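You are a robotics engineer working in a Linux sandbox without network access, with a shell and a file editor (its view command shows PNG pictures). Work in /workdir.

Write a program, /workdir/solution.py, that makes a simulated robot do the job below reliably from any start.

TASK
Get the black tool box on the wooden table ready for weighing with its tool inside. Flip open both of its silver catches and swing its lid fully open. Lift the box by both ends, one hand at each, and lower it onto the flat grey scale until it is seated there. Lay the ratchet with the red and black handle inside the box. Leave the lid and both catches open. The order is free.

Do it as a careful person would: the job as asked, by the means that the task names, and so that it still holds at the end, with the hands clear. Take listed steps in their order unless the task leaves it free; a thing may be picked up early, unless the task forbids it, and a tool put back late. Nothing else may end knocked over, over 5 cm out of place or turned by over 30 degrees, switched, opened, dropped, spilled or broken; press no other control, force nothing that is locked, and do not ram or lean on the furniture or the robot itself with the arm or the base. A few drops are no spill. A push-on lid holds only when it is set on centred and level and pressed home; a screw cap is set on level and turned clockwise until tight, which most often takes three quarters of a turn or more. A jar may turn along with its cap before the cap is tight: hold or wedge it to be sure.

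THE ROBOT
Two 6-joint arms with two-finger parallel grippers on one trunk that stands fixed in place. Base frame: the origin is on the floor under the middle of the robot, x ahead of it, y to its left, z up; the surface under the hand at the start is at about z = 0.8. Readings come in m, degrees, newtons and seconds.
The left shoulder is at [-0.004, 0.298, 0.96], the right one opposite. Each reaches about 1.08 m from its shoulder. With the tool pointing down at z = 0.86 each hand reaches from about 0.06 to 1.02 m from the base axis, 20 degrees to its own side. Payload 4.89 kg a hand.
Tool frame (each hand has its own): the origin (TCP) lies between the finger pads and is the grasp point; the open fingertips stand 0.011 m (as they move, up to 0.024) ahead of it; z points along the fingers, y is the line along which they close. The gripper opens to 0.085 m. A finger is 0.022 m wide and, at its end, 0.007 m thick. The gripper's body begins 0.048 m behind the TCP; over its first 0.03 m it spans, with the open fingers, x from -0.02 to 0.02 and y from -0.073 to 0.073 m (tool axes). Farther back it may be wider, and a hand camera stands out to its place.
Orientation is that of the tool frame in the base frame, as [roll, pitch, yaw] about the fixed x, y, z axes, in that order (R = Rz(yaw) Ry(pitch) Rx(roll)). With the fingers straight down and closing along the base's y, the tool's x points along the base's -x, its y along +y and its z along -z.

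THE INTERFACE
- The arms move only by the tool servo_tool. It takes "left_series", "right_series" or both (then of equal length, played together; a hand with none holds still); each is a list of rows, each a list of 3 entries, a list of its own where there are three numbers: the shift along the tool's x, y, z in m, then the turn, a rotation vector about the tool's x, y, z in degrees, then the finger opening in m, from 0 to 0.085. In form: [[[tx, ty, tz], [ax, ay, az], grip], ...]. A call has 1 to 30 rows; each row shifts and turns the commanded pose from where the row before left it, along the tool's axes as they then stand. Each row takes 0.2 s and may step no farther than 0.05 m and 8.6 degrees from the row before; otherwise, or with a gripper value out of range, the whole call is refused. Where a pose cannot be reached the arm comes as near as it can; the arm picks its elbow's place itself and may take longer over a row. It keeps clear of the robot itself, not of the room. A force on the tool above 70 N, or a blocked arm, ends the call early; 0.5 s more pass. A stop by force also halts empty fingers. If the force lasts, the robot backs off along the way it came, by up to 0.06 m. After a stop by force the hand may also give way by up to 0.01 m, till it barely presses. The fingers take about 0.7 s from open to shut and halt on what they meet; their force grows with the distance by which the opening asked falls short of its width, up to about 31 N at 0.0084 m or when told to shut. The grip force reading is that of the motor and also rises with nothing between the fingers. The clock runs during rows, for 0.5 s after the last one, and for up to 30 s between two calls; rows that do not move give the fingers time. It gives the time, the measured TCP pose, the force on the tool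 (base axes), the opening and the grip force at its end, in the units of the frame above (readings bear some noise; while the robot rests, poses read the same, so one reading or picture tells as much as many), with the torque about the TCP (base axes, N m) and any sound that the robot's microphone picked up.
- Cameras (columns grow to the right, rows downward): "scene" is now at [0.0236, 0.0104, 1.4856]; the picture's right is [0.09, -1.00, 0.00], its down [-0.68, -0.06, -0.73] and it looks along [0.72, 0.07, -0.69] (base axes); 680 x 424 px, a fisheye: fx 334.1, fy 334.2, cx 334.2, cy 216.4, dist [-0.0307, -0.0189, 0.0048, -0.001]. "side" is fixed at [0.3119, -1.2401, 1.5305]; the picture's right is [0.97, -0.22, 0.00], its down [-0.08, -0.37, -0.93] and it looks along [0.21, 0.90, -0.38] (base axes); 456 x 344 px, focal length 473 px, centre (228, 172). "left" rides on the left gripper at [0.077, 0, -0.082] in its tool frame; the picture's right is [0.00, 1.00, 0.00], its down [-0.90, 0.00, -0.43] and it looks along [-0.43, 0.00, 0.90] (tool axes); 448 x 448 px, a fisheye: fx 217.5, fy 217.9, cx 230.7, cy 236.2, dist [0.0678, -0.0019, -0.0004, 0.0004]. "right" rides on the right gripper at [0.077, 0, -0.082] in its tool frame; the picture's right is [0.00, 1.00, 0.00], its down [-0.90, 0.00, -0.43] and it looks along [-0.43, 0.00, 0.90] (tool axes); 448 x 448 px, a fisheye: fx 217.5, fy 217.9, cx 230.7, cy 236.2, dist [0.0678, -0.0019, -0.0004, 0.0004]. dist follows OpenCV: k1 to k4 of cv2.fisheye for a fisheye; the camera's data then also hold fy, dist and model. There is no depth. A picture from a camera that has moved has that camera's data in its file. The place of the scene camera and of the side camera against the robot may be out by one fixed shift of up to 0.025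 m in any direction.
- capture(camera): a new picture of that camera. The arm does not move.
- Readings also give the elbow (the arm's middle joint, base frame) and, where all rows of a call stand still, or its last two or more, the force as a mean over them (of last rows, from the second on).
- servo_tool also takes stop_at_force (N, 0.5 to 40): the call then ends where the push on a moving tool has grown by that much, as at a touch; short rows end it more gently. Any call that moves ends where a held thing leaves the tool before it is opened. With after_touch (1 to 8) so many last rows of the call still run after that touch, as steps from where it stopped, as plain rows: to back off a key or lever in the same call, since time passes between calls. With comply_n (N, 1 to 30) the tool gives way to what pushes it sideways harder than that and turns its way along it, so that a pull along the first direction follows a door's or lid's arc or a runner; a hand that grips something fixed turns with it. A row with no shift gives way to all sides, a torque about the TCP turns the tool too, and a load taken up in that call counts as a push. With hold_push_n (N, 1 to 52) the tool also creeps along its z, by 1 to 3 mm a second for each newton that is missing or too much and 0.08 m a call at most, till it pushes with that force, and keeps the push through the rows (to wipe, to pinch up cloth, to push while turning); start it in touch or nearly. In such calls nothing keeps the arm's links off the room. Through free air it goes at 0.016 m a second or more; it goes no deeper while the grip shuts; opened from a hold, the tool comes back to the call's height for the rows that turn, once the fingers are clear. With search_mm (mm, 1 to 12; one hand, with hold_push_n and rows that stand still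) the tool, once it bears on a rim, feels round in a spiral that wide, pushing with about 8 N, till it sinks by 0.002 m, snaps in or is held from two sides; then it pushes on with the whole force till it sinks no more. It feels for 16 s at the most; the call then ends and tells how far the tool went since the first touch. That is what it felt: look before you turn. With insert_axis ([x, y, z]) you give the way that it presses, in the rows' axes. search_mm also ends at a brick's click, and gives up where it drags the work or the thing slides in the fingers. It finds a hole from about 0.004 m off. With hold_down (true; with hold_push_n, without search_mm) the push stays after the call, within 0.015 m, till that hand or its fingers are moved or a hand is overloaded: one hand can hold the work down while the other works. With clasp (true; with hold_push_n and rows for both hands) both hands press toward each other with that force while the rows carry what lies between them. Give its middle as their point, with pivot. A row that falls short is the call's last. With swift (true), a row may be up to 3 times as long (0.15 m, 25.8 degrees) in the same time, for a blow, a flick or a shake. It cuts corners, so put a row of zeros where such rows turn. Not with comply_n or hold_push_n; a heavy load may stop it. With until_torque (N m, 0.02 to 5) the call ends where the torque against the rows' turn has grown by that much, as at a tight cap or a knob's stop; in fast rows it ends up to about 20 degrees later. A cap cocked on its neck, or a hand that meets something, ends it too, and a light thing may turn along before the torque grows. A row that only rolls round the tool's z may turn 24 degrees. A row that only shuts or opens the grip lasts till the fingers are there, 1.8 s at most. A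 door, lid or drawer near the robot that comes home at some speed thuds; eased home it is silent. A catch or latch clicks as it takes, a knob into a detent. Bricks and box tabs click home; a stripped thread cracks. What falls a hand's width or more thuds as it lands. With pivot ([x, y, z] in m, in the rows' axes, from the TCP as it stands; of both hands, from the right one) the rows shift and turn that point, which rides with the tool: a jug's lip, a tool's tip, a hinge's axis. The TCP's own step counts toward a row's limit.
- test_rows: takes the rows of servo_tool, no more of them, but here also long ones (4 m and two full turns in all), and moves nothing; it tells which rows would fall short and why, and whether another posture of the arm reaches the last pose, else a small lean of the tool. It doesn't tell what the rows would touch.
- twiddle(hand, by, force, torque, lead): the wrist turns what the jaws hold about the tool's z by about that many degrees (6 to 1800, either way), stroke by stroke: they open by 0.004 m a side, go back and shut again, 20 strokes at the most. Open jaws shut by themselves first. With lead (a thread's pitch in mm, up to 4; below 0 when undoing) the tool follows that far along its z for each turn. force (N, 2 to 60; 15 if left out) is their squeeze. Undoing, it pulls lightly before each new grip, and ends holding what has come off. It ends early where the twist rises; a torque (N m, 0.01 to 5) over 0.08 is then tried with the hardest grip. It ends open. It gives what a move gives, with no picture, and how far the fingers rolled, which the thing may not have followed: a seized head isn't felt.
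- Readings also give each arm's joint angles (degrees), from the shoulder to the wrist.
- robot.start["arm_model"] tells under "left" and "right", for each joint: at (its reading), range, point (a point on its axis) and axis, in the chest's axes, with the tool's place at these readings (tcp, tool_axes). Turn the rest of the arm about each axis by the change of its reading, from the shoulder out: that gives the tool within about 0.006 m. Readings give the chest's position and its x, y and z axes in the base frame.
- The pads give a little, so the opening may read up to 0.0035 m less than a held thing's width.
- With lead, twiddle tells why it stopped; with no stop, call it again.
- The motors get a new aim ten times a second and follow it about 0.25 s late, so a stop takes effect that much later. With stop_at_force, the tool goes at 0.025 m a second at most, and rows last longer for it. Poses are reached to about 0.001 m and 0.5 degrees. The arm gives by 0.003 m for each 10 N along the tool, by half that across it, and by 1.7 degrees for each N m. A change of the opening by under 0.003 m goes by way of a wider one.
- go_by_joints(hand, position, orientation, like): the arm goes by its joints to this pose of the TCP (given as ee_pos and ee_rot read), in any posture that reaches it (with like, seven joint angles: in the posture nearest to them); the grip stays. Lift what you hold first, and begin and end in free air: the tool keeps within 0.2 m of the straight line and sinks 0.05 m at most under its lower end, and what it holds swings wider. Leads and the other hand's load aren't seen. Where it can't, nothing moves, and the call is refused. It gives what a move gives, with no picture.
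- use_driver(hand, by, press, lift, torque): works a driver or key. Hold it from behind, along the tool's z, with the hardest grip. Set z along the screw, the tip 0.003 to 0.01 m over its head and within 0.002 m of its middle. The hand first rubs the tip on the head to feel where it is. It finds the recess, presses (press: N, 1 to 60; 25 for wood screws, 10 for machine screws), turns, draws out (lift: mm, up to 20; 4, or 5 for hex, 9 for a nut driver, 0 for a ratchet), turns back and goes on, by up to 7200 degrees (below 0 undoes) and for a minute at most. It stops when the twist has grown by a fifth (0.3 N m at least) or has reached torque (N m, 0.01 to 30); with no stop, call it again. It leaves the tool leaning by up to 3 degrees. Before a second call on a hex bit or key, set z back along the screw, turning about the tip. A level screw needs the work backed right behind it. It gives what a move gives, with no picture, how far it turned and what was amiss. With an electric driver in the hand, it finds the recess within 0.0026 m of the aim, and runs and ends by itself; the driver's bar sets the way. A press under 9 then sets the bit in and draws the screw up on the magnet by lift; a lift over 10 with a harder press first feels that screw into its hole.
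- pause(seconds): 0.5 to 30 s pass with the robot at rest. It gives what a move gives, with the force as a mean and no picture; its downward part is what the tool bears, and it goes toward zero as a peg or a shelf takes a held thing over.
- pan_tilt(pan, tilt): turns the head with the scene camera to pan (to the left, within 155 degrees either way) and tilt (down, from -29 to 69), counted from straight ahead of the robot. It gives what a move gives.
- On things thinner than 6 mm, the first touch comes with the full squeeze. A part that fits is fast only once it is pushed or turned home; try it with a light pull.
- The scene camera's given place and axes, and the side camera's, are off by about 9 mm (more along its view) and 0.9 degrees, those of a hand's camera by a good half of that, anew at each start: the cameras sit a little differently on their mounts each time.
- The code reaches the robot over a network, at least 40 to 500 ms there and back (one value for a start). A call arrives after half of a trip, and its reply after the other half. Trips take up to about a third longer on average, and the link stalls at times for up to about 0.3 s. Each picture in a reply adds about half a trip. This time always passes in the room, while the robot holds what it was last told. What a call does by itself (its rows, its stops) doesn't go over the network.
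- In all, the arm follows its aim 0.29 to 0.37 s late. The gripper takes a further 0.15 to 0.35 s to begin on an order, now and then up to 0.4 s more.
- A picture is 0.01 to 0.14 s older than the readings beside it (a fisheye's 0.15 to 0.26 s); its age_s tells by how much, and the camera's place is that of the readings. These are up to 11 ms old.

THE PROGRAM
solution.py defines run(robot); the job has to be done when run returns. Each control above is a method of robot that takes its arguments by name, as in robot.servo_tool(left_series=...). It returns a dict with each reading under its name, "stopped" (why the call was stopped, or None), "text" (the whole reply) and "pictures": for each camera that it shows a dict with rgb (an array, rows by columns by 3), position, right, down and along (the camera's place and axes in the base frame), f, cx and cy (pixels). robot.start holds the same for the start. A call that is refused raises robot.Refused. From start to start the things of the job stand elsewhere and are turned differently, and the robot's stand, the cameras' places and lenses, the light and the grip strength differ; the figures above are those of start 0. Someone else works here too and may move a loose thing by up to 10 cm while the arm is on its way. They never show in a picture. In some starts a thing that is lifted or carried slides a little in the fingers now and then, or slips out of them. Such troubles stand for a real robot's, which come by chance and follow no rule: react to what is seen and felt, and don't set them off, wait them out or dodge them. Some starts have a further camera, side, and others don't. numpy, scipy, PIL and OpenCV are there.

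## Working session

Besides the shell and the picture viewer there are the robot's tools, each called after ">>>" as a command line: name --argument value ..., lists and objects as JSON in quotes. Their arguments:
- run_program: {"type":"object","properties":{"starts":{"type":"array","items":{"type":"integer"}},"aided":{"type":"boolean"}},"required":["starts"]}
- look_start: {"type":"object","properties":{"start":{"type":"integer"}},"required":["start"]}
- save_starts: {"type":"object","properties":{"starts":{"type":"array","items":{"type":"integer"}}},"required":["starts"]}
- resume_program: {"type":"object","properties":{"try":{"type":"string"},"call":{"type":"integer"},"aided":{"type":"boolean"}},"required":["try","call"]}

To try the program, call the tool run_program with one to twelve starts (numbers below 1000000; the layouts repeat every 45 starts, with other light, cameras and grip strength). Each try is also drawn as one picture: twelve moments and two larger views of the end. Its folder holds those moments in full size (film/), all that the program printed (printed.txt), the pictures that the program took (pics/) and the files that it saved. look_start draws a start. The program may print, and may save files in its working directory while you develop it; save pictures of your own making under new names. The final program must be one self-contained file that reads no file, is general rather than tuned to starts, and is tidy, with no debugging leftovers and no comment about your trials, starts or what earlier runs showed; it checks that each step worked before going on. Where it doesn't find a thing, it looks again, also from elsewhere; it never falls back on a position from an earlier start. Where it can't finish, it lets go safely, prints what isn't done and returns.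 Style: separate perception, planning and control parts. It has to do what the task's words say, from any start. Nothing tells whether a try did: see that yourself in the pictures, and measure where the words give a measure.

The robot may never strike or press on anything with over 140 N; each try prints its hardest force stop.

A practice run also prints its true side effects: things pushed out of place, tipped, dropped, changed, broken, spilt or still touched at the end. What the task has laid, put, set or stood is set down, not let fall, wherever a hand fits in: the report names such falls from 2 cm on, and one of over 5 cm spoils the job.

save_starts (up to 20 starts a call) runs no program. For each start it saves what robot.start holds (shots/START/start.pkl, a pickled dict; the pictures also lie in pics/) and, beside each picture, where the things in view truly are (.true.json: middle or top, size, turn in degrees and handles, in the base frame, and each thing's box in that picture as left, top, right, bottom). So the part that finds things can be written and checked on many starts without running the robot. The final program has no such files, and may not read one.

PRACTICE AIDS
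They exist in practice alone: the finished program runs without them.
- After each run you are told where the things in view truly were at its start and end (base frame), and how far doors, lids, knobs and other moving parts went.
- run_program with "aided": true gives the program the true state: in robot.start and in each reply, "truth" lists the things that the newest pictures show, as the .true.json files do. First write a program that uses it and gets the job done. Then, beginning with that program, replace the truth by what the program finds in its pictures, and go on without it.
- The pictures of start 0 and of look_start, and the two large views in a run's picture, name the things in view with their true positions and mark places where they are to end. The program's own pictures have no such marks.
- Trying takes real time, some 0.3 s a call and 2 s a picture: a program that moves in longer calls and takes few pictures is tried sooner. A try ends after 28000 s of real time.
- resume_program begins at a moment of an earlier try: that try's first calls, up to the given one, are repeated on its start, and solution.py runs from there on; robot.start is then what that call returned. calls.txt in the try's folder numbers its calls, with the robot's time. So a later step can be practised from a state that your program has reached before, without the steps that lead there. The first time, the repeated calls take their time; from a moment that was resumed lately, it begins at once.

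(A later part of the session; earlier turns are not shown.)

>>> run_program --starts '[168,169,170,171,172,173,174,175,176,177,178,179]'

```text
start 168: the program ran to its end; ended at 277 s after 103 calls; force stops 0; side effects: none; picture: runs/050_start168/film.png
truly, at the start (base frame, m): left tool box catch middle [0.877, -0.106, 0.918], turned to 0.0 degrees (shut 0.0, open 80.0); right tool box catch middle [0.962, 0.136, 0.918], turned to 0.0 degrees (shut 0.0, open 80.0); tool box lid middle [0.819, 0.051, 0.952], turned to -0.0 degrees (shut 0.0, open 105.0); tool box middle [0.815, 0.052, 0.86], turned 161.0 degrees; parts scale middle [0.383, 0.07, 0.809], turned 8.0 degrees; ratchet middle [0.58, -0.119, 0.816], turned -71.0 degrees
truly, at the end (base frame, m): left tool box catch middle [0.372, -0.104, 0.905], turned to 80.0 degrees (shut 0.0, open 80.0); right tool box catch middle [0.545, 0.137, 0.905], turned to 80.0 degrees (shut 0.0, open 80.0); tool box lid middle [0.24, 0.175, 1.033], turned to 105.0 degrees (shut 0.0, open 105.0); tool box middle [0.369, 0.082, 0.878], turned 144.0 degrees; parts scale middle [0.383, 0.07, 0.809], turned 8.0 degrees; ratchet middle [0.388, 0.107, 0.838], turned -125.0 degrees; inside of the tool box top [0.369, 0.082, 0.821], turned 144.0 degrees
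truly, parts that move: left tool box catch turns from 0 (shut) to 80 (open) degrees: 0 at the start, 0 to 80 on the way, 80 at the end; right tool box catch turns from 0 (shut) to 80 (open) degrees: 0 at the start, 0 to 80 on the way, 80 at the end; tool box lid turns from 0 (shut) to 105 (open) degrees: -0 at the start, -0 to 105 on the way, 105 at the end; parts scale tare button slides from 0 (shut) to 2 (open) mm: -0 at the start, -0 to -0 on the way, -0 at the end
The open box stands on the scale with the ratchet in it.

start 169: the program ran to its end; ended at 246 s after 102 calls; force stops 0; side effects: none; picture: runs/050_start169/film.png
truly, at the start (base frame, m): left tool box catch middle [0.594, 0.258, 0.918], turned to 0.0 degrees (shut 0.0, open 80.0); right tool box catch middle [0.688, 0.019, 0.918], turned to 0.0 degrees (shut 0.0, open 80.0); tool box lid middle [0.74, 0.177, 0.952], turned to -0.0 degrees (shut 0.0, open 105.0); tool box middle [0.744, 0.179, 0.86], turned 21.0 degrees; parts scale middle [0.42, 0.257, 0.809], turned 57.0 degrees; ratchet middle [0.358, -0.186, 0.816], turned 167.0 degrees
truly, at the end (base frame, m): left tool box catch middle [0.262, 0.377, 0.905], turned to 80.0 degrees (shut 0.0, open 80.0); right tool box catch middle [0.321, 0.087, 0.905], turned to 80.0 degrees (shut 0.0, open 80.0); tool box lid middle [0.556, 0.286, 1.033], turned to 105.0 degrees (shut 0.0, open 105.0); tool box middle [0.4, 0.254, 0.878], turned 11.0 degrees; parts scale middle [0.42, 0.257, 0.809], turned 57.0 degrees; ratchet middle [0.422, 0.194, 0.838], turned 117.0 degrees; inside of the tool box top [0.4, 0.254, 0.821], turned 11.0 degrees
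truly, parts that move: left tool box catch turns from 0 (shut) to 80 (open) degrees: 0 at the start, 0 to 80 on the way, 80 at the end; right tool box catch turns from 0 (shut) to 80 (open) degrees: 0 at the start, 0 to 80 on the way, 80 at the end; tool box lid turns from 0 (shut) to 105 (open) degrees: -0 at the start, -0 to 105 on the way, 105 at the end; parts scale tare button slides from 0 (shut) to 2 (open) mm: -0 at the start, -0 to -0 on the way, -0 at the end
The open box stands on the scale with the ratchet in it.

start 170: the program ran to its end; ended at 283 s after 99 calls; force stops 0; side effects: none; picture: runs/050_start170/film.png
truly, at the start (base frame, m): left tool box catch middle [0.724, 0.044, 0.918], turned to 0.0 degrees (shut 0.0, open 80.0); right tool box catch middle [0.735, -0.213, 0.918], turned to 0.0 degrees (shut 0.0, open 80.0); tool box lid middle [0.836, -0.08, 0.952], turned to -0.0 degrees (shut 0.0, open 105.0); tool box middle [0.84, -0.08, 0.86], turned 2.0 degrees; parts scale middle [0.541, 0.01, 0.809], turned -69.0 degrees; ratchet middle [0.621, -0.278, 0.816], turned -61.0 degrees
truly, at the end (base frame, m): left tool box catch middle [0.37, 0.053, 0.905], turned to 80.0 degrees (shut 0.0, open 80.0); right tool box catch middle [0.573, -0.163, 0.905], turned to 80.0 degrees (shut 0.0, open 80.0); tool box lid middle [0.668, 0.13, 1.033], turned to 105.0 degrees (shut 0.0, open 105.0); tool box middle [0.552, 0.021, 0.878], turned 43.0 degrees; parts scale middle [0.541, 0.01, 0.809], turned -69.0 degrees; ratchet middle [0.598, -0.027, 0.838], turned 132.0 degrees; inside of the tool box top [0.552, 0.021, 0.821], turned 43.0 degrees
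truly, parts that move: left tool box catch turns from 0 (shut) to 80 (open) degrees: 0 at the start, 0 to 80 on the way, 80 at the end; right tool box catch turns from 0 (shut) to 80 (open) degrees: 0 at the start, 0 to 80 on the way, 80 at the end; tool box lid turns from 0 (shut) to 105 (open) degrees: -0 at the start, -0 to 105 on the way, 105 at the end; parts scale tare button slides from 0 (shut) to 2 (open) mm: -0 at the start, -0 to -0 on the way, -0 at the end
The open box stands on the scale with the ratchet in it.

start 171: the program ran to its end; ended at 225 s after 70 calls; force stops 0; side effects: none; picture: runs/050_start171/film.png
truly, at the start (base frame, m): left tool box catch middle [0.896, -0.876, 0.918], turned to 0.0 degrees (shut 0.0, open 80.0); right tool box catch middle [0.641, -0.847, 0.918], turned to 0.0 degrees (shut 0.0, open 80.0); tool box lid middle [0.756, -0.968, 0.952], turned to -0.0 degrees (shut 0.0, open 105.0); tool box middle [0.756, -0.972, 0.86], turned -97.0 degrees; parts scale middle [0.855, -0.623, 0.809], turned 39.0 degrees; ratchet middle [0.357, -0.585, 0.816], turned 88.0 degrees
truly, at the end (base frame, m): left tool box catch middle [0.917, -0.88, 0.887], turned to 80.0 degrees (shut 0.0, open 80.0); right tool box catch middle [0.622, -0.845, 0.887], turned to 80.0 degrees (shut 0.0, open 80.0); tool box lid middle [0.738, -1.131, 1.015], turned to 105.0 degrees (shut 0.0, open 105.0); tool box middle [0.757, -0.973, 0.86], turned -97.0 degrees; parts scale middle [0.855, -0.623, 0.809], turned 39.0 degrees; ratchet middle [0.728, -0.97, 0.82], turned 173.0 degrees
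truly, parts that move: left tool box catch turns from 0 (shut) to 80 (open) degrees: 0 at the start, 0 to 80 on the way, 80 at the end; right tool box catch turns from 0 (shut) to 80 (open) degrees: 0 at the start, 0 to 80 on the way, 80 at the end; tool box lid turns from 0 (shut) to 105 (open) degrees: -0 at the start, -0 to 105 on the way, 105 at the end; parts scale tare button slides from 0 (shut) to 2 (open) mm: -0 at the start, -0 to -0 on the way, -0 at the end
No safe way to go on was found within the arms' reach.
Not done: the box on the scale.

start 172: the program ran to its end; ended at 360 s after 142 calls; force stops 0; side effects: none; picture: runs/050_start172/film.png
truly, at the start (base frame, m): left tool box catch middle [0.669, -0.015, 0.918], turned to 0.0 degrees (shut 0.0, open 80.0); right tool box catch middle [0.925, -0.034, 0.918], turned to 0.0 degrees (shut 0.0, open 80.0); tool box lid middle [0.805, 0.082, 0.952], turned to -0.0 degrees (shut 0.0, open 105.0); tool box middle [0.805, 0.086, 0.86], turned 86.0 degrees; parts scale middle [0.46, 0.19, 0.809], turned 171.0 degrees; ratchet middle [0.334, -0.006, 0.816], turned -168.0 degrees
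truly, at the end (base frame, m): left tool box catch middle [0.524, 0.353, 0.905], turned to 80.0 degrees (shut 0.0, open 80.0); right tool box catch middle [0.284, 0.179, 0.905], turned to 80.0 degrees (shut 0.0, open 80.0); tool box lid middle [0.562, 0.047, 1.033], turned to 105.0 degrees (shut 0.0, open 105.0); tool box middle [0.469, 0.176, 0.878], turned -54.0 degrees; parts scale middle [0.459, 0.189, 0.809], turned 171.0 degrees; ratchet middle [0.44, 0.153, 0.838], turned 36.0 degrees; inside of the tool box top [0.469, 0.176, 0.821], turned -54.0 degrees
truly, parts that move: left tool box catch turns from 0 (shut) to 80 (open) degrees: 0 at the start, 0 to 80 on the way, 80 at the end; right tool box catch turns from 0 (shut) to 80 (open) degrees: 0 at the start, 0 to 80 on the way, 80 at the end; tool box lid turns from 0 (shut) to 105 (open) degrees: -0 at the start, -0 to 105 on the way, 105 at the end; parts scale tare button slides from 0 (shut) to 2 (open) mm: -0 at the start, -0 to -0 on the way, -0 at the end
Setback: a move was stopped: stopped in row 2 (right hand): the held thing left the tool; the commanded pose is now the measured one.
The open box stands on the scale with the ratchet in it.

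start 173: the program ran to its end; ended at 270 s after 102 calls; force stops 0; side effects: none; picture: runs/050_start173/film.png
truly, at the start (base frame, m): left tool box catch middle [0.759, -0.009, 0.918], turned to 0.0 degrees (shut 0.0, open 80.0); right tool box catch middle [0.856, 0.229, 0.918], turned to 0.0 degrees (shut 0.0, open 80.0); tool box lid middle [0.709, 0.151, 0.952], turned to -0.0 degrees (shut 0.0, open 105.0); tool box middle [0.705, 0.152, 0.86], turned 158.0 degrees; parts scale middle [0.349, -0.017, 0.809], turned 86.0 degrees; ratchet middle [0.37, -0.293, 0.816], turned -150.0 degrees
truly, at the end (base frame, m): left tool box catch middle [0.484, -0.133, 0.905], turned to 80.0 degrees (shut 0.0, open 80.0); right tool box catch middle [0.395, 0.15, 0.905], turned to 80.0 degrees (shut 0.0, open 80.0); tool box lid middle [0.182, -0.072, 1.033], turned to 105.0 degrees (shut 0.0, open 105.0); tool box middle [0.334, -0.025, 0.878], turned -163.0 degrees; parts scale middle [0.349, -0.017, 0.809], turned 86.0 degrees; ratchet middle [0.332, -0.022, 0.838], turned -72.0 degrees; inside of the tool box top [0.334, -0.025, 0.821], turned -163.0 degrees
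truly, parts that move: left tool box catch turns from 0 (shut) to 80 (open) degrees: 0 at the start, 0 to 80 on the way, 80 at the end; right tool box catch turns from 0 (shut) to 80 (open) degrees: 0 at the start, 0 to 80 on the way, 80 at the end; tool box lid turns from 0 (shut) to 105 (open) degrees: -0 at the start, -0 to 105 on the way, 105 at the end; parts scale tare button slides from 0 (shut) to 2 (open) mm: -0 at the start, -0 to -0 on the way, -0 at the end
The open box stands on the scale with the ratchet in it.

start 174: the program ran to its end; ended at 217 s after 96 calls; force stops 0; side effects: none; picture: runs/050_start174/film.png
truly, at the start (base frame, m): left tool box catch middle [0.618, 0.234, 0.918], turned to 0.0 degrees (shut 0.0, open 80.0); right tool box catch middle [0.676, -0.016, 0.918], turned to 0.0 degrees (shut 0.0, open 80.0); tool box lid middle [0.751, 0.133, 0.952], turned to -0.0 degrees (shut 0.0, open 105.0); tool box middle [0.755, 0.134, 0.86], turned 13.0 degrees; parts scale middle [0.457, -0.038, 0.809], turned 99.0 degrees; ratchet middle [0.313, -0.323, 0.816], turned 42.0 degrees
truly, at the end (base frame, m): left tool box catch middle [0.272, 0.019, 0.905], turned to 80.0 degrees (shut 0.0, open 80.0); right tool box catch middle [0.429, -0.234, 0.905], turned to 80.0 degrees (shut 0.0, open 80.0); tool box lid middle [0.58, 0.035, 1.033], turned to 105.0 degrees (shut 0.0, open 105.0); tool box middle [0.445, -0.049, 0.878], turned 32.0 degrees; parts scale middle [0.457, -0.038, 0.809], turned 99.0 degrees; ratchet middle [0.466, -0.082, 0.838], turned 122.0 degrees; inside of the tool box top [0.445, -0.049, 0.821], turned 32.0 degrees
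truly, parts that move: left tool box catch turns from 0 (shut) to 80 (open) degrees: 0 at the start, 0 to 80 on the way, 80 at the end; right tool box catch turns from 0 (shut) to 80 (open) degrees: 0 at the start, 0 to 80 on the way, 80 at the end; tool box lid turns from 0 (shut) to 105 (open) degrees: -0 at the start, -0 to 105 on the way, 105 at the end; parts scale tare button slides from 0 (shut) to 2 (open) mm: -0 at the start, -0 to -0 on the way, -0 at the end
The open box stands on the scale with the ratchet in it.

start 175: the program ran to its end; ended at 243 s after 99 calls; force stops 0; side effects: none; picture: runs/050_start175/film.png
truly, at the start (base frame, m): left tool box catch middle [0.572, -0.007, 0.918], turned to 0.0 degrees (shut 0.0, open 80.0); right tool box catch middle [0.688, -0.237, 0.918], turned to 0.0 degrees (shut 0.0, open 80.0); tool box lid middle [0.726, -0.074, 0.952], turned to -0.0 degrees (shut 0.0, open 105.0); tool box middle [0.729, -0.072, 0.86], turned 27.0 degrees; parts scale middle [0.386, 0.104, 0.809], turned 129.0 degrees; ratchet middle [0.353, -0.205, 0.816], turned -160.0 degrees
truly, at the end (base frame, m): left tool box catch middle [0.195, 0.065, 0.905], turned to 80.0 degrees (shut 0.0, open 80.0); right tool box catch middle [0.456, -0.075, 0.905], turned to 80.0 degrees (shut 0.0, open 80.0); tool box lid middle [0.453, 0.233, 1.033], turned to 105.0 degrees (shut 0.0, open 105.0); tool box middle [0.378, 0.093, 0.878], turned 62.0 degrees; parts scale middle [0.386, 0.104, 0.809], turned 129.0 degrees; ratchet middle [0.407, 0.077, 0.838], turned 151.0 degrees; inside of the tool box top [0.378, 0.093, 0.821], turned 62.0 degrees
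truly, parts that move: left tool box catch turns from 0 (shut) to 80 (open) degrees: 0 at the start, 0 to 80 on the way, 80 at the end; right tool box catch turns from 0 (shut) to 80 (open) degrees: 0 at the start, 0 to 80 on the way, 80 at the end; tool box lid turns from 0 (shut) to 105 (open) degrees: -0 at the start, -0 to 105 on the way, 105 at the end; parts scale tare button slides from 0 (shut) to 2 (open) mm: -0 at the start, -0 to -0 on the way, -0 at the end
The open box stands on the scale with the ratchet in it.

start 176: the program ran to its end; ended at 250 s after 104 calls; force stops 0; side effects: none; picture: runs/050_start176/film.png
truly, at the start (base frame, m): left tool box catch middle [0.638, -0.084, 0.918], turned to 0.0 degrees (shut 0.0, open 80.0); right tool box catch middle [0.873, 0.022, 0.918], turned to 0.0 degrees (shut 0.0, open 80.0); tool box lid middle [0.712, 0.067, 0.952], turned to -0.0 degrees (shut 0.0, open 105.0); tool box middle [0.71, 0.07, 0.86], turned 114.0 degrees; parts scale middle [0.302, 0.132, 0.809], turned 39.0 degrees; ratchet middle [0.557, -0.311, 0.816], turned -102.0 degrees
truly, at the end (base frame, m): left tool box catch middle [0.315, -0.042, 0.905], turned to 80.0 degrees (shut 0.0, open 80.0); right tool box catch middle [0.453, 0.221, 0.905], turned to 80.0 degrees (shut 0.0, open 80.0); tool box lid middle [0.146, 0.215, 1.033], turned to 105.0 degrees (shut 0.0, open 105.0); tool box middle [0.286, 0.141, 0.878], turned 152.0 degrees; parts scale middle [0.301, 0.132, 0.809], turned 39.0 degrees; ratchet middle [0.276, 0.118, 0.838], turned -118.0 degrees; inside of the tool box top [0.286, 0.141, 0.821], turned 152.0 degrees
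truly, parts that move: left tool box catch turns from 0 (shut) to 80 (open) degrees: 0 at the start, 0 to 80 on the way, 80 at the end; right tool box catch turns from 0 (shut) to 80 (open) degrees: 0 at the start, 0 to 80 on the way, 80 at the end; tool box lid turns from 0 (shut) to 105 (open) degrees: -0 at the start, -0 to 105 on the way, 105 at the end; parts scale tare button slides from 0 (shut) to 2 (open) mm: -0 at the start, -0 to -0 on the way, -0 at the end
The open box stands on the scale with the ratchet in it.

start 177: the program ran to its end; ended at 283 s after 118 calls; force stops 0; side effects: none; picture: runs/050_start177/film.png
truly, at the start (base frame, m): left tool box catch middle [0.838, 0.434, 0.918], turned to 0.0 degrees (shut 0.0, open 80.0); right tool box catch middle [0.761, 0.189, 0.918], turned to 0.0 degrees (shut 0.0, open 80.0); tool box lid middle [0.901, 0.279, 0.952], turned to -0.0 degrees (shut 0.0, open 105.0); tool box middle [0.905, 0.278, 0.86], turned -18.0 degrees; parts scale middle [0.562, 0.192, 0.809], turned 127.0 degrees; ratchet middle [0.483, -0.151, 0.816], turned 169.0 degrees
truly, at the end (base frame, m): left tool box catch middle [0.368, 0.175, 0.905], turned to 80.0 degrees (shut 0.0, open 80.0); right tool box catch middle [0.604, -0.004, 0.905], turned to 80.0 degrees (shut 0.0, open 80.0); tool box lid middle [0.649, 0.301, 1.033], turned to 105.0 degrees (shut 0.0, open 105.0); tool box middle [0.553, 0.174, 0.878], turned 53.0 degrees; parts scale middle [0.562, 0.191, 0.809], turned 127.0 degrees; ratchet middle [0.582, 0.152, 0.838], turned 142.0 degrees; inside of the tool box top [0.553, 0.174, 0.821], turned 53.0 degrees
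truly, parts that move: left tool box catch turns from 0 (shut) to 80 (open) degrees: 0 at the start, 0 to 80 on the way, 80 at the end; right tool box catch turns from 0 (shut) to 80 (open) degrees: 0 at the start, 0 to 80 on the way, 80 at the end; tool box lid turns from 0 (shut) to 105 (open) degrees: -0 at the start, -0 to 105 on the way, 105 at the end; parts scale tare button slides from 0 (shut) to 2 (open) mm: -0 at the start, -0 to -0 on the way, -0 at the end
Setback: a move was stopped: stopped in row 10 (right hand): the held thing left the tool; the commanded pose is now the measured one.
The open box stands on the scale with the ratchet in it.

start 178: the program ran to its end; ended at 501 s after 185 calls; force stops 0; side effects: none; picture: runs/050_start178/film.png
truly, at the start (base frame, m): left tool box catch middle [0.758, 0.377, 0.918], turned to 0.0 degrees (shut 0.0, open 80.0); right tool box catch middle [0.849, 0.137, 0.918], turned to 0.0 degrees (shut 0.0, open 80.0); tool box lid middle [0.903, 0.295, 0.952], turned to -0.0 degrees (shut 0.0, open 105.0); tool box middle [0.907, 0.296, 0.86], turned 21.0 degrees; parts scale middle [0.574, 0.42, 0.809], turned 8.0 degrees; ratchet middle [0.492, -0.206, 0.816], turned 79.0 degrees
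truly, at the end (base frame, m): left tool box catch middle [0.59, 0.614, 0.905], turned to 80.0 degrees (shut 0.0, open 80.0); right tool box catch middle [0.382, 0.403, 0.905], turned to 80.0 degrees (shut 0.0, open 80.0); tool box lid middle [0.679, 0.32, 1.033], turned to 105.0 degrees (shut 0.0, open 105.0); tool box middle [0.565, 0.431, 0.878], turned -44.0 degrees; parts scale middle [0.574, 0.42, 0.809], turned 8.0 degrees; ratchet middle [0.543, 0.407, 0.838], turned 46.0 degrees; inside of the tool box top [0.565, 0.431, 0.821], turned -44.0 degrees
truly, parts that move: left tool box catch turns from 0 (shut) to 80 (open) degrees: 0 at the start, 0 to 80 on the way, 80 at the end; right tool box catch turns from 0 (shut) to 80 (open) degrees: 0 at the start, 0 to 80 on the way, 80 at the end; tool box lid turns from 0 (shut) to 105 (open) degrees: -0 at the start, -0 to 105 on the way, 105 at the end; parts scale tare button slides from 0 (shut) to 2 (open) mm: -0 at the start, -0 to -0 on the way, -0 at the end
Setback: the box is not borne by both hands.
Setback: the box is not borne by both hands.
The open box stands on the scale with the ratchet in it.

start 179: the program ran to its end; ended at 311 s after 129 calls; force stops 0; side effects: none; picture: runs/050_start179/film.png
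truly, at the start (base frame, m): left tool box catch middle [0.911, 0.063, 0.918], turned to 0.0 degrees (shut 0.0, open 80.0); right tool box catch middle [1.062, 0.27, 0.918], turned to 0.0 degrees (shut 0.0, open 80.0); tool box lid middle [0.9, 0.23, 0.952], turned to -0.0 degrees (shut 0.0, open 105.0); tool box middle [0.897, 0.232, 0.86], turned 144.0 degrees; parts scale middle [0.557, 0.001, 0.809], turned 170.0 degrees; ratchet middle [0.535, -0.254, 0.816], turned -18.0 degrees
truly, at the end (base frame, m): left tool box catch middle [0.48, -0.175, 0.905], turned to 80.0 degrees (shut 0.0, open 80.0); right tool box catch middle [0.743, -0.039, 0.905], turned to 80.0 degrees (shut 0.0, open 80.0); tool box lid middle [0.488, 0.133, 1.033], turned to 105.0 degrees (shut 0.0, open 105.0); tool box middle [0.561, -0.008, 0.878], turned 117.0 degrees; parts scale middle [0.557, 0.001, 0.809], turned 170.0 degrees; ratchet middle [0.532, -0.026, 0.838], turned 28.0 degrees; inside of the tool box top [0.561, -0.008, 0.821], turned 117.0 degrees
truly, parts that move: left tool box catch turns from 0 (shut) to 80 (open) degrees: 0 at the start, 0 to 80 on the way, 80 at the end; right tool box catch turns from 0 (shut) to 80 (open) degrees: 0 at the start, 0 to 80 on the way, 80 at the end; tool box lid turns from 0 (shut) to 105 (open) degrees: -0 at the start, -0 to 105 on the way, 105 at the end; parts scale tare button slides from 0 (shut) to 2 (open) mm: -0 at the start, -0 to -0 on the way, -0 at the end
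Setback: the ratchet is not where it was.
The open box stands on the scale with the ratchet in it.
```

>>> run_program --starts '[180,181,182,183,184,185,186,187,188,189,190,191]'

```text
start 180: the program ran to its end; ended at 311 s after 124 calls; force stops 0; side effects: none; picture: runs/051_start180/film.png
truly, at the start (base frame, m): left tool box catch middle [0.912, -0.152, 0.918], turned to 0.0 degrees (shut 0.0, open 80.0); right tool box catch middle [1.035, 0.073, 0.918], turned to 0.0 degrees (shut 0.0, open 80.0); tool box lid middle [0.879, 0.012, 0.952], turned to -0.0 degrees (shut 0.0, open 105.0); tool box middle [0.876, 0.014, 0.86], turned 151.0 degrees; parts scale middle [0.567, 0.179, 0.809], turned -166.0 degrees; ratchet middle [0.428, -0.334, 0.816], turned -172.0 degrees
truly, at the end (base frame, m): left tool box catch middle [0.576, -0.013, 0.905], turned to 80.0 degrees (shut 0.0, open 80.0); right tool box catch middle [0.762, 0.218, 0.905], turned to 80.0 degrees (shut 0.0, open 80.0); tool box lid middle [0.459, 0.271, 1.033], turned to 105.0 degrees (shut 0.0, open 105.0); tool box middle [0.583, 0.172, 0.878], turned 141.0 degrees; parts scale middle [0.567, 0.179, 0.809], turned -166.0 degrees; ratchet middle [0.602, 0.199, 0.838], turned -128.0 degrees; inside of the tool box top [0.583, 0.172, 0.821], turned 141.0 degrees
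truly, parts that move: left tool box catch turns from 0 (shut) to 80 (open) degrees: 0 at the start, 0 to 80 on the way, 80 at the end; right tool box catch turns from 0 (shut) to 80 (open) degrees: 0 at the start, 0 to 80 on the way, 80 at the end; tool box lid turns from 0 (shut) to 105 (open) degrees: -0 at the start, -0 to 105 on the way, 105 at the end; parts scale tare button slides from 0 (shut) to 2 (open) mm: -0 at the start, -0 to -0 on the way, -0 at the end
The open box stands on the scale with the ratchet in it.

start 181: the program ran to its end; ended at 312 s after 119 calls; force stops 0; side effects: none; picture: runs/051_start181/film.png
truly, at the start (base frame, m): left tool box catch middle [0.582, 0.244, 0.918], turned to 0.0 degrees (shut 0.0, open 80.0); right tool box catch middle [0.801, 0.11, 0.918], turned to 0.0 degrees (shut 0.0, open 80.0); tool box lid middle [0.747, 0.269, 0.952], turned to -0.0 degrees (shut 0.0, open 105.0); tool box middle [0.749, 0.272, 0.86], turned 59.0 degrees; parts scale middle [0.384, 0.228, 0.809], turned 164.0 degrees; ratchet middle [0.414, -0.167, 0.816], turned 128.0 degrees
truly, at the end (base frame, m): left tool box catch middle [0.252, 0.083, 0.905], turned to 80.0 degrees (shut 0.0, open 80.0); right tool box catch middle [0.547, 0.116, 0.905], turned to 80.0 degrees (shut 0.0, open 80.0); tool box lid middle [0.369, 0.368, 1.033], turned to 105.0 degrees (shut 0.0, open 105.0); tool box middle [0.387, 0.21, 0.878], turned 96.0 degrees; parts scale middle [0.384, 0.228, 0.809], turned 164.0 degrees; ratchet middle [0.421, 0.213, 0.838], turned -173.0 degrees; inside of the tool box top [0.387, 0.21, 0.821], turned 96.0 degrees
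truly, parts that move: left tool box catch turns from 0 (shut) to 80 (open) degrees: 0 at the start, 0 to 80 on the way, 80 at the end; right tool box catch turns from 0 (shut) to 80 (open) degrees: 0 at the start, 0 to 80 on the way, 80 at the end; tool box lid turns from 0 (shut) to 105 (open) degrees: -0 at the start, -0 to 105 on the way, 105 at the end; parts scale tare button slides from 0 (shut) to 2 (open) mm: -0 at the start, -0 to -0 on the way, -0 at the end
The open box stands on the scale with the ratchet in it.

start 182: the program ran to its end; ended at 284 s after 100 calls; force stops 0; side effects: none; picture: runs/051_start182/film.png
truly, at the start (base frame, m): left tool box catch middle [0.691, 0.139, 0.918], turned to 0.0 degrees (shut 0.0, open 80.0); right tool box catch middle [0.841, 0.347, 0.918], turned to 0.0 degrees (shut 0.0, open 80.0); tool box lid middle [0.679, 0.306, 0.952], turned to -0.0 degrees (shut 0.0, open 105.0); tool box middle [0.676, 0.308, 0.86], turned 144.0 degrees; parts scale middle [0.319, 0.079, 0.809], turned -63.0 degrees; ratchet middle [0.568, -0.16, 0.816], turned 51.0 degrees
truly, at the end (base frame, m): left tool box catch middle [0.514, 0.055, 0.905], turned to 80.0 degrees (shut 0.0, open 80.0); right tool box catch middle [0.317, 0.276, 0.905], turned to 80.0 degrees (shut 0.0, open 80.0); tool box lid middle [0.214, -0.015, 1.033], turned to 105.0 degrees (shut 0.0, open 105.0); tool box middle [0.333, 0.091, 0.878], turned -138.0 degrees; parts scale middle [0.319, 0.078, 0.809], turned -62.0 degrees; ratchet middle [0.312, 0.118, 0.838], turned -47.0 degrees; inside of the tool box top [0.333, 0.091, 0.821], turned -138.0 degrees
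truly, parts that move: left tool box catch turns from 0 (shut) to 80 (open) degrees: 0 at the start, 0 to 80 on the way, 80 at the end; right tool box catch turns from 0 (shut) to 80 (open) degrees: 0 at the start, 0 to 80 on the way, 80 at the end; tool box lid turns from 0 (shut) to 105 (open) degrees: -0 at the start, -0 to 105 on the way, 105 at the end; parts scale tare button slides from 0 (shut) to 2 (open) mm: -0 at the start, -0 to -0 on the way, -0 at the end
The open box stands on the scale with the ratchet in it.

start 183: the program ran to its end; ended at 267 s after 99 calls; force stops 0; side effects: none; picture: runs/051_start183/film.png
truly, at the start (base frame, m): left tool box catch middle [0.67, 0.202, 0.918], turned to 0.0 degrees (shut 0.0, open 80.0); right tool box catch middle [0.805, -0.017, 0.918], turned to 0.0 degrees (shut 0.0, open 80.0); tool box lid middle [0.829, 0.149, 0.952], turned to -0.0 degrees (shut 0.0, open 105.0); tool box middle [0.832, 0.151, 0.86], turned 32.0 degrees; parts scale middle [0.464, 0.114, 0.809], turned 173.0 degrees; ratchet middle [0.451, -0.129, 0.816], turned -2.0 degrees; parts scale tare button middle [0.419, 0.206, 0.819], slid to -0.0 (shut 0.0, open 0.002)
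truly, at the end (base frame, m): left tool box catch middle [0.356, -0.053, 0.905], turned to 80.0 degrees (shut 0.0, open 80.0); right tool box catch middle [0.642, 0.029, 0.905], turned to 80.0 degrees (shut 0.0, open 80.0); tool box lid middle [0.425, 0.248, 1.033], turned to 105.0 degrees (shut 0.0, open 105.0); tool box middle [0.469, 0.095, 0.878], turned 106.0 degrees; parts scale middle [0.464, 0.114, 0.809], turned 173.0 degrees; ratchet middle [0.507, 0.106, 0.838], turned -165.0 degrees; inside of the tool box top [0.469, 0.095, 0.821], turned 106.0 degrees
truly, parts that move: left tool box catch turns from 0 (shut) to 80 (open) degrees: 0 at the start, 0 to 80 on the way, 80 at the end; right tool box catch turns from 0 (shut) to 80 (open) degrees: 0 at the start, 0 to 80 on the way, 80 at the end; tool box lid turns from 0 (shut) to 105 (open) degrees: -0 at the start, -0 to 105 on the way, 105 at the end; parts scale tare button slides from 0 (shut) to 2 (open) mm: -0 at the start, -0 to -0 on the way, -0 at the end
The open box stands on the scale with the ratchet in it.

start 184: the program ran to its end; ended at 263 s after 99 calls; force stops 0; side effects: none; picture: runs/051_start184/film.png
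truly, at the start (base frame, m): left tool box catch middle [0.733, 0.112, 0.918], turned to 0.0 degrees (shut 0.0, open 80.0); right tool box catch middle [0.872, -0.104, 0.918], turned to 0.0 degrees (shut 0.0, open 80.0); tool box lid middle [0.893, 0.062, 0.952], turned to -0.0 degrees (shut 0.0, open 105.0); tool box middle [0.896, 0.064, 0.86], turned 33.0 degrees; parts scale middle [0.515, 0.181, 0.809], turned -85.0 degrees; ratchet middle [0.532, -0.148, 0.816], turned -85.0 degrees
truly, at the end (base frame, m): left tool box catch middle [0.34, 0.206, 0.905], turned to 80.0 degrees (shut 0.0, open 80.0); right tool box catch middle [0.565, 0.013, 0.905], turned to 80.0 degrees (shut 0.0, open 80.0); tool box lid middle [0.628, 0.315, 1.033], turned to 105.0 degrees (shut 0.0, open 105.0); tool box middle [0.524, 0.194, 0.878], turned 50.0 degrees; parts scale middle [0.515, 0.181, 0.809], turned -85.0 degrees; ratchet middle [0.549, 0.173, 0.838], turned 140.0 degrees; inside of the tool box top [0.524, 0.194, 0.821], turned 50.0 degrees
truly, parts that move: left tool box catch turns from 0 (shut) to 80 (open) degrees: 0 at the start, 0 to 80 on the way, 80 at the end; right tool box catch turns from 0 (shut) to 80 (open) degrees: 0 at the start, 0 to 80 on the way, 80 at the end; tool box lid turns from 0 (shut) to 105 (open) degrees: -0 at the start, -0 to 105 on the way, 105 at the end; parts scale tare button slides from 0 (shut) to 2 (open) mm: -0 at the start, -0 to -0 on the way, -0 at the end
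The open box stands on the scale with the ratchet in it.

start 185: the program ran to its end; ended at 398 s after 153 calls; force stops 0; side effects: none; picture: runs/051_start185/film.png
truly, at the start (base frame, m): left tool box catch middle [0.89, 0.075, 0.918], turned to 0.0 degrees (shut 0.0, open 80.0); right tool box catch middle [0.639, 0.13, 0.918], turned to 0.0 degrees (shut 0.0, open 80.0); tool box lid middle [0.742, -0.002, 0.952], turned to -0.0 degrees (shut 0.0, open 105.0); tool box middle [0.741, -0.006, 0.86], turned -102.0 degrees; parts scale middle [0.389, 0.183, 0.809], turned -21.0 degrees; ratchet middle [0.288, -0.332, 0.816], turned -60.0 degrees
truly, at the end (base frame, m): left tool box catch middle [0.472, 0.364, 0.905], turned to 80.0 degrees (shut 0.0, open 80.0); right tool box catch middle [0.201, 0.243, 0.905], turned to 80.0 degrees (shut 0.0, open 80.0); tool box lid middle [0.447, 0.057, 1.033], turned to 105.0 degrees (shut 0.0, open 105.0); tool box middle [0.382, 0.202, 0.878], turned -66.0 degrees; parts scale middle [0.389, 0.183, 0.809], turned -21.0 degrees; ratchet middle [0.348, 0.184, 0.838], turned 24.0 degrees; inside of the tool box top [0.382, 0.202, 0.821], turned -66.0 degrees
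truly, parts that move: left tool box catch turns from 0 (shut) to 80 (open) degrees: 0 at the start, 0 to 80 on the way, 80 at the end; right tool box catch turns from 0 (shut) to 80 (open) degrees: 0 at the start, 0 to 80 on the way, 80 at the end; tool box lid turns from 0 (shut) to 105 (open) degrees: -0 at the start, -0 to 105 on the way, 105 at the end; parts scale tare button slides from 0 (shut) to 2 (open) mm: -0 at the start, -0 to -0 on the way, -0 at the end
Setback: the ratchet is not where it was.
Setback: a move was stopped: stopped in row 15 (right hand): the held thing left the tool; the commanded pose is now the measured one.
The open box stands on the scale with the ratchet in it.

start 186: the program ran to its end; ended at 286 s after 110 calls; force stops 0; side effects: none; picture: runs/051_start186/film.png
truly, at the start (base frame, m): left tool box catch middle [0.529, 0.35, 0.918], turned to 0.0 degrees (shut 0.0, open 80.0); right tool box catch middle [0.51, 0.094, 0.918], turned to 0.0 degrees (shut 0.0, open 80.0); tool box lid middle [0.626, 0.214, 0.952], turned to -0.0 degrees (shut 0.0, open 105.0); tool box middle [0.63, 0.214, 0.86], turned -4.0 degrees; parts scale middle [0.33, 0.174, 0.809], turned -163.0 degrees; ratchet middle [0.493, -0.175, 0.816], turned 150.0 degrees
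truly, at the end (base frame, m): left tool box catch middle [0.34, 0.35, 0.905], turned to 80.0 degrees (shut 0.0, open 80.0); right tool box catch middle [0.164, 0.112, 0.905], turned to 80.0 degrees (shut 0.0, open 80.0); tool box lid middle [0.469, 0.071, 1.033], turned to 105.0 degrees (shut 0.0, open 105.0); tool box middle [0.341, 0.165, 0.878], turned -37.0 degrees; parts scale middle [0.33, 0.174, 0.809], turned -163.0 degrees; ratchet middle [0.303, 0.109, 0.838], turned 53.0 degrees; inside of the tool box top [0.341, 0.165, 0.821], turned -37.0 degrees; parts scale tare button middle [0.253, 0.24, 0.819], slid to -0.0 (shut 0.0, open 0.002)
truly, parts that move: left tool box catch turns from 0 (shut) to 80 (open) degrees: 0 at the start, 0 to 80 on the way, 80 at the end; right tool box catch turns from 0 (shut) to 80 (open) degrees: 0 at the start, 0 to 80 on the way, 80 at the end; tool box lid turns from 0 (shut) to 105 (open) degrees: -0 at the start, -0 to 105 on the way, 105 at the end; parts scale tare button slides from 0 (shut) to 2 (open) mm: -0 at the start, -0 to -0 on the way, -0 at the end
Setback: a move was stopped: stopped in row 8 (left hand): the held thing left the tool; the commanded pose is now the measured one.
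The open box stands on the scale with the ratchet in it.

start 187: the program ran to its end; ended at 325 s after 131 calls; force stops 0; side effects: none; picture: runs/051_start187/film.png
truly, at the start (base frame, m): left tool box catch middle [0.667, 0.239, 0.918], turned to 0.0 degrees (shut 0.0, open 80.0); right tool box catch middle [0.696, -0.016, 0.918], turned to 0.0 degrees (shut 0.0, open 80.0); tool box lid middle [0.788, 0.123, 0.952], turned to -0.0 degrees (shut 0.0, open 105.0); tool box middle [0.792, 0.124, 0.86], turned 6.0 degrees; parts scale middle [0.485, 0.414, 0.809], turned 4.0 degrees; ratchet middle [0.548, 0.09, 0.816], turned 125.0 degrees
truly, at the end (base frame, m): left tool box catch middle [0.541, 0.584, 0.905], turned to 80.0 degrees (shut 0.0, open 80.0); right tool box catch middle [0.283, 0.436, 0.905], turned to 80.0 degrees (shut 0.0, open 80.0); tool box lid middle [0.546, 0.276, 1.033], turned to 105.0 degrees (shut 0.0, open 105.0); tool box middle [0.467, 0.414, 0.878], turned -60.0 degrees; parts scale middle [0.485, 0.414, 0.809], turned 5.0 degrees; ratchet middle [0.435, 0.396, 0.838], turned 30.0 degrees; inside of the tool box top [0.467, 0.414, 0.821], turned -60.0 degrees
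truly, parts that move: left tool box catch turns from 0 (shut) to 80 (open) degrees: 0 at the start, 0 to 80 on the way, 80 at the end; right tool box catch turns from 0 (shut) to 80 (open) degrees: 0 at the start, 0 to 80 on the way, 80 at the end; tool box lid turns from 0 (shut) to 105 (open) degrees: -0 at the start, -0 to 105 on the way, 105 at the end; parts scale tare button slides from 0 (shut) to 2 (open) mm: -0 at the start, -0 to -0 on the way, -0 at the end
The open box stands on the scale with the ratchet in it.

start 188: the program ran to its end; ended at 431 s after 163 calls; force stops 0; side effects: none; picture: runs/051_start188/film.png
truly, at the start (base frame, m): left tool box catch middle [0.79, -0.272, 0.918], turned to 0.0 degrees (shut 0.0, open 80.0); right tool box catch middle [1.046, -0.295, 0.918], turned to 0.0 degrees (shut 0.0, open 80.0); tool box lid middle [0.928, -0.177, 0.952], turned to -0.0 degrees (shut 0.0, open 105.0); tool box middle [0.928, -0.173, 0.86], turned 85.0 degrees; parts scale middle [0.967, 0.176, 0.809], turned -47.0 degrees; ratchet middle [0.643, 0.281, 0.816], turned 103.0 degrees
truly, at the end (base frame, m): left tool box catch middle [0.862, 0.314, 0.906], turned to 80.0 degrees (shut 0.0, open 80.0); right tool box catch middle [0.845, 0.018, 0.906], turned to 80.0 degrees (shut 0.0, open 80.0); tool box lid middle [1.123, 0.15, 1.033], turned to 105.0 degrees (shut 0.0, open 105.0); tool box middle [0.964, 0.159, 0.878], turned -3.0 degrees; parts scale middle [0.967, 0.176, 0.809], turned -47.0 degrees; ratchet middle [0.966, 0.184, 0.838], turned 87.0 degrees; inside of the tool box top [0.964, 0.159, 0.822], turned -3.0 degrees
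truly, parts that move: left tool box catch turns from 0 (shut) to 80 (open) degrees: 0 at the start, 0 to 80 on the way, 80 at the end; right tool box catch turns from 0 (shut) to 80 (open) degrees: 0 at the start, 0 to 80 on the way, 80 at the end; tool box lid turns from 0 (shut) to 105 (open) degrees: -0 at the start, -0 to 105 on the way, 105 at the end; parts scale tare button slides from 0 (shut) to 2 (open) mm: -0 at the start, -0 to 2 on the way, 2 at the end
Setback: the carry is out of reach.
The open box stands on the scale with the ratchet in it.
Its floor reaches over the scale's button and may press it.

start 189: the program ran to its end; ended at 348 s after 140 calls; force stops 0; side effects: none; picture: runs/051_start189/film.png
truly, at the start (base frame, m): left tool box catch middle [1.03, 0.074, 0.918], turned to 0.0 degrees (shut 0.0, open 80.0); right tool box catch middle [0.952, 0.319, 0.918], turned to 0.0 degrees (shut 0.0, open 80.0); tool box lid middle [0.889, 0.164, 0.952], turned to -0.0 degrees (shut 0.0, open 105.0); tool box middle [0.885, 0.163, 0.86], turned -162.0 degrees; parts scale middle [0.598, 0.118, 0.809], turned -89.0 degrees; ratchet middle [0.379, -0.325, 0.816], turned 179.0 degrees
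truly, at the end (base frame, m): left tool box catch middle [0.788, 0.075, 0.905], turned to 80.0 degrees (shut 0.0, open 80.0); right tool box catch middle [0.607, 0.31, 0.905], turned to 80.0 degrees (shut 0.0, open 80.0); tool box lid middle [0.484, 0.028, 1.033], turned to 105.0 degrees (shut 0.0, open 105.0); tool box middle [0.61, 0.125, 0.878], turned -142.0 degrees; parts scale middle [0.598, 0.118, 0.809], turned -89.0 degrees; ratchet middle [0.612, 0.123, 0.838], turned 158.0 degrees; inside of the tool box top [0.61, 0.125, 0.821], turned -142.0 degrees
truly, parts that move: left tool box catch turns from 0 (shut) to 80 (open) degrees: 0 at the start, 0 to 80 on the way, 80 at the end; right tool box catch turns from 0 (shut) to 80 (open) degrees: 0 at the start, 0 to 80 on the way, 80 at the end; tool box lid turns from 0 (shut) to 105 (open) degrees: -0 at the start, -0 to 105 on the way, 105 at the end; parts scale tare button slides from 0 (shut) to 2 (open) mm: -0 at the start, -0 to -0 on the way, -0 at the end
Setback: the ratchet is not where it was.
The open box stands on the scale with the ratchet in it.

start 190: the program ran to its end; ended at 512 s after 189 calls; force stops 0; side effects: none; picture: runs/051_start190/film.png
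truly, at the start (base frame, m): left tool box catch middle [0.777, 0.023, 0.918], turned to 0.0 degrees (shut 0.0, open 80.0); right tool box catch middle [0.764, 0.279, 0.918], turned to 0.0 degrees (shut 0.0, open 80.0); tool box lid middle [0.664, 0.145, 0.952], turned to -0.0 degrees (shut 0.0, open 105.0); tool box middle [0.66, 0.145, 0.86], turned -177.0 degrees; parts scale middle [0.307, 0.071, 0.809], turned -140.0 degrees; ratchet middle [0.346, -0.166, 0.816], turned 137.0 degrees
truly, at the end (base frame, m): left tool box catch middle [0.413, -0.099, 0.905], turned to 80.0 degrees (shut 0.0, open 80.0); right tool box catch middle [0.47, 0.192, 0.905], turned to 80.0 degrees (shut 0.0, open 80.0); tool box lid middle [0.176, 0.098, 1.033], turned to 105.0 degrees (shut 0.0, open 105.0); tool box middle [0.333, 0.068, 0.878], turned 169.0 degrees; parts scale middle [0.305, 0.072, 0.809], turned -139.0 degrees; ratchet middle [0.341, 0.108, 0.838], turned -102.0 degrees; inside of the tool box top [0.333, 0.068, 0.821], turned 169.0 degrees
truly, parts that move: left tool box catch turns from 0 (shut) to 80 (open) degrees: 0 at the start, 0 to 80 on the way, 80 at the end; right tool box catch turns from 0 (shut) to 80 (open) degrees: 0 at the start, 0 to 80 on the way, 80 at the end; tool box lid turns from 0 (shut) to 105 (open) degrees: -0 at the start, -0 to 105 on the way, 105 at the end; parts scale tare button slides from 0 (shut) to 2 (open) mm: -0 at the start, -0 to -0 on the way, -0 at the end
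Setback: the next step is out of reach.
Setback: the ratchet has been moved.
Setback: the ratchet has been moved.
Setback: the box is not borne by both hands.
The open box stands on the scale with the ratchet in it.

start 191: the program ran to its end; ended at 345 s after 146 calls; force stops 0; side effects: none; picture: runs/051_start191/film.png
truly, at the start (base frame, m): left tool box catch middle [0.937, 0.352, 0.918], turned to 0.0 degrees (shut 0.0, open 80.0); right tool box catch middle [0.68, 0.353, 0.918], turned to 0.0 degrees (shut 0.0, open 80.0); tool box lid middle [0.808, 0.246, 0.952], turned to -0.0 degrees (shut 0.0, open 105.0); tool box middle [0.808, 0.242, 0.86], turned -90.0 degrees; parts scale middle [0.428, 0.192, 0.809], turned 52.0 degrees; ratchet middle [0.705, -0.27, 0.816], turned 105.0 degrees
truly, at the end (base frame, m): left tool box catch middle [0.317, 0.351, 0.905], turned to 80.0 degrees (shut 0.0, open 80.0); right tool box catch middle [0.284, 0.056, 0.905], turned to 80.0 degrees (shut 0.0, open 80.0); tool box lid middle [0.569, 0.173, 1.033], turned to 105.0 degrees (shut 0.0, open 105.0); tool box middle [0.411, 0.191, 0.878], turned -6.0 degrees; parts scale middle [0.428, 0.192, 0.809], turned 52.0 degrees; ratchet middle [0.41, 0.17, 0.838], turned -96.0 degrees; inside of the tool box top [0.411, 0.191, 0.821], turned -6.0 degrees
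truly, parts that move: left tool box catch turns from 0 (shut) to 80 (open) degrees: 0 at the start, 0 to 80 on the way, 80 at the end; right tool box catch turns from 0 (shut) to 80 (open) degrees: 0 at the start, 0 to 80 on the way, 80 at the end; tool box lid turns from 0 (shut) to 105 (open) degrees: -0 at the start, -0 to 105 on the way, 105 at the end; parts scale tare button slides from 0 (shut) to 2 (open) mm: -0 at the start, -0 to -0 on the way, -0 at the end
Setback: a move was stopped: stopped in row 1 (right hand): the held thing left the tool; the commanded pose is now the measured one.
The open box stands on the scale with the ratchet in it.
```

```bash
cd /workdir; python3 - <<'E'
import cv2,glob,numpy as np
ims=[]
for s in range(168,192):
    f=sorted(glob.glob(f'runs/05[01]_start{s}/film/*.png'))[-1]
    im=cv2.resize(cv2.imread(f),(320,200),interpolation=cv2.INTER_AREA); cv2.putText(im,str(s),(6,22),0,0.7,(0,0,255),2); ims.append(im)
cv2.imwrite('/tmp/a.png',np.vstack([np.hstack(ims[i:i+6]) for i in range(0,24,6)]))
E
md5sum solution.py /tmp/final_v2.py runs/051_start191/solution.py; grep -c "Setback" runs/05[01]_start*/printed.txt | grep -v ":0"; grep -n "#" solution.py | grep -v "# ===" | cut -c1-130 | head -70
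```

```text
3aacd933e101efa0a8a2160f190b789d  solution.py
3aacd933e101efa0a8a2160f190b789d  /tmp/final_v2.py
3aacd933e101efa0a8a2160f190b789d  runs/051_start191/solution.py
runs/050_start172/printed.txt:1
runs/050_start177/printed.txt:1
runs/050_start178/printed.txt:2
runs/050_start179/printed.txt:1
runs/051_start185/printed.txt:2
runs/051_start186/printed.txt:1
runs/051_start188/printed.txt:1
runs/051_start189/printed.txt:1
runs/051_start190/printed.txt:4
runs/051_start191/printed.txt:1
16:# Shapes and geometry
23:TABLE_HALF = (0.65, 0.45)       # the fence runs along the table's +y edge
24:FENCE_GAP = 0.133               # from that edge to the fence's panels
25:POST_GAP = 0.110                # and to its posts
26:POSTS = (-0.45, 0.38)           # where these stand along the edge
28:# Box frame: origin under the middle of its floor, catches toward -x.
37:OPEN_BALANCE = 0.043            # x of the open box's centre of mass
39:# Scale frame: origin on the table under its middle.
45:# Ratchet frame: origin on the table under its middle, head toward +x.
48:RATCHET_GRIP = 0.035            # x of the place where it balances
265:    bare: object = None         # tells for points whether the table is bare there
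419:# Perception
705:    # The bounds of the colours lie on top of the handle, above the charted plane.
739:    points: np.ndarray          # in the thing's frame
740:    normals: np.ndarray         # in the picture
742:    spread: np.ndarray          # px
743:    sought: int                 # how many points could have shown an edge
1010:# Planning
1016:HOVER = 0.205                   # height of the fingertips over the table between steps
1017:CARRY_HEIGHT = 0.047            # of the box's floor over the table
1019:CATCH_STOP = 0.088              # height of the open catch's thumb tab
1023:LOOKING_OPENING = 0.048         # lets the hand's camera see the ratchet between the fingers
1024:CLASP_GAP = 0.003               # between fingertips and box where a clasp begins
1025:SEAT_RANGE = (-0.026, 0.018)    # how far the box may stand off the scale's middle, along its own x
1026:COVERING_COST = 12.0            # of a seat on which the box lies over the scale's button
1028:CAMERA_AIM = unit([-0.22, 0.0, 0.97])  # toward the part of the picture that the fingers leave free
1289:    load: np.ndarray = None     # spheres in the tool's frame
1290:    table: np.ndarray = None    # a load stays above it
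1511:    kind: str                   # "open", "ratchet" or "carry"
1512:    goal: np.ndarray = None     # of a carry onto the scale: in the scale's frame
1714:# Control
1971:# The job
1989:        self.returns = 0            # carries that were turned back because of the scale
1991:    # ---- moving through free air
2030:    # ---- looking
2123:    # ---- the steps
2231:    # ---- the whole
```

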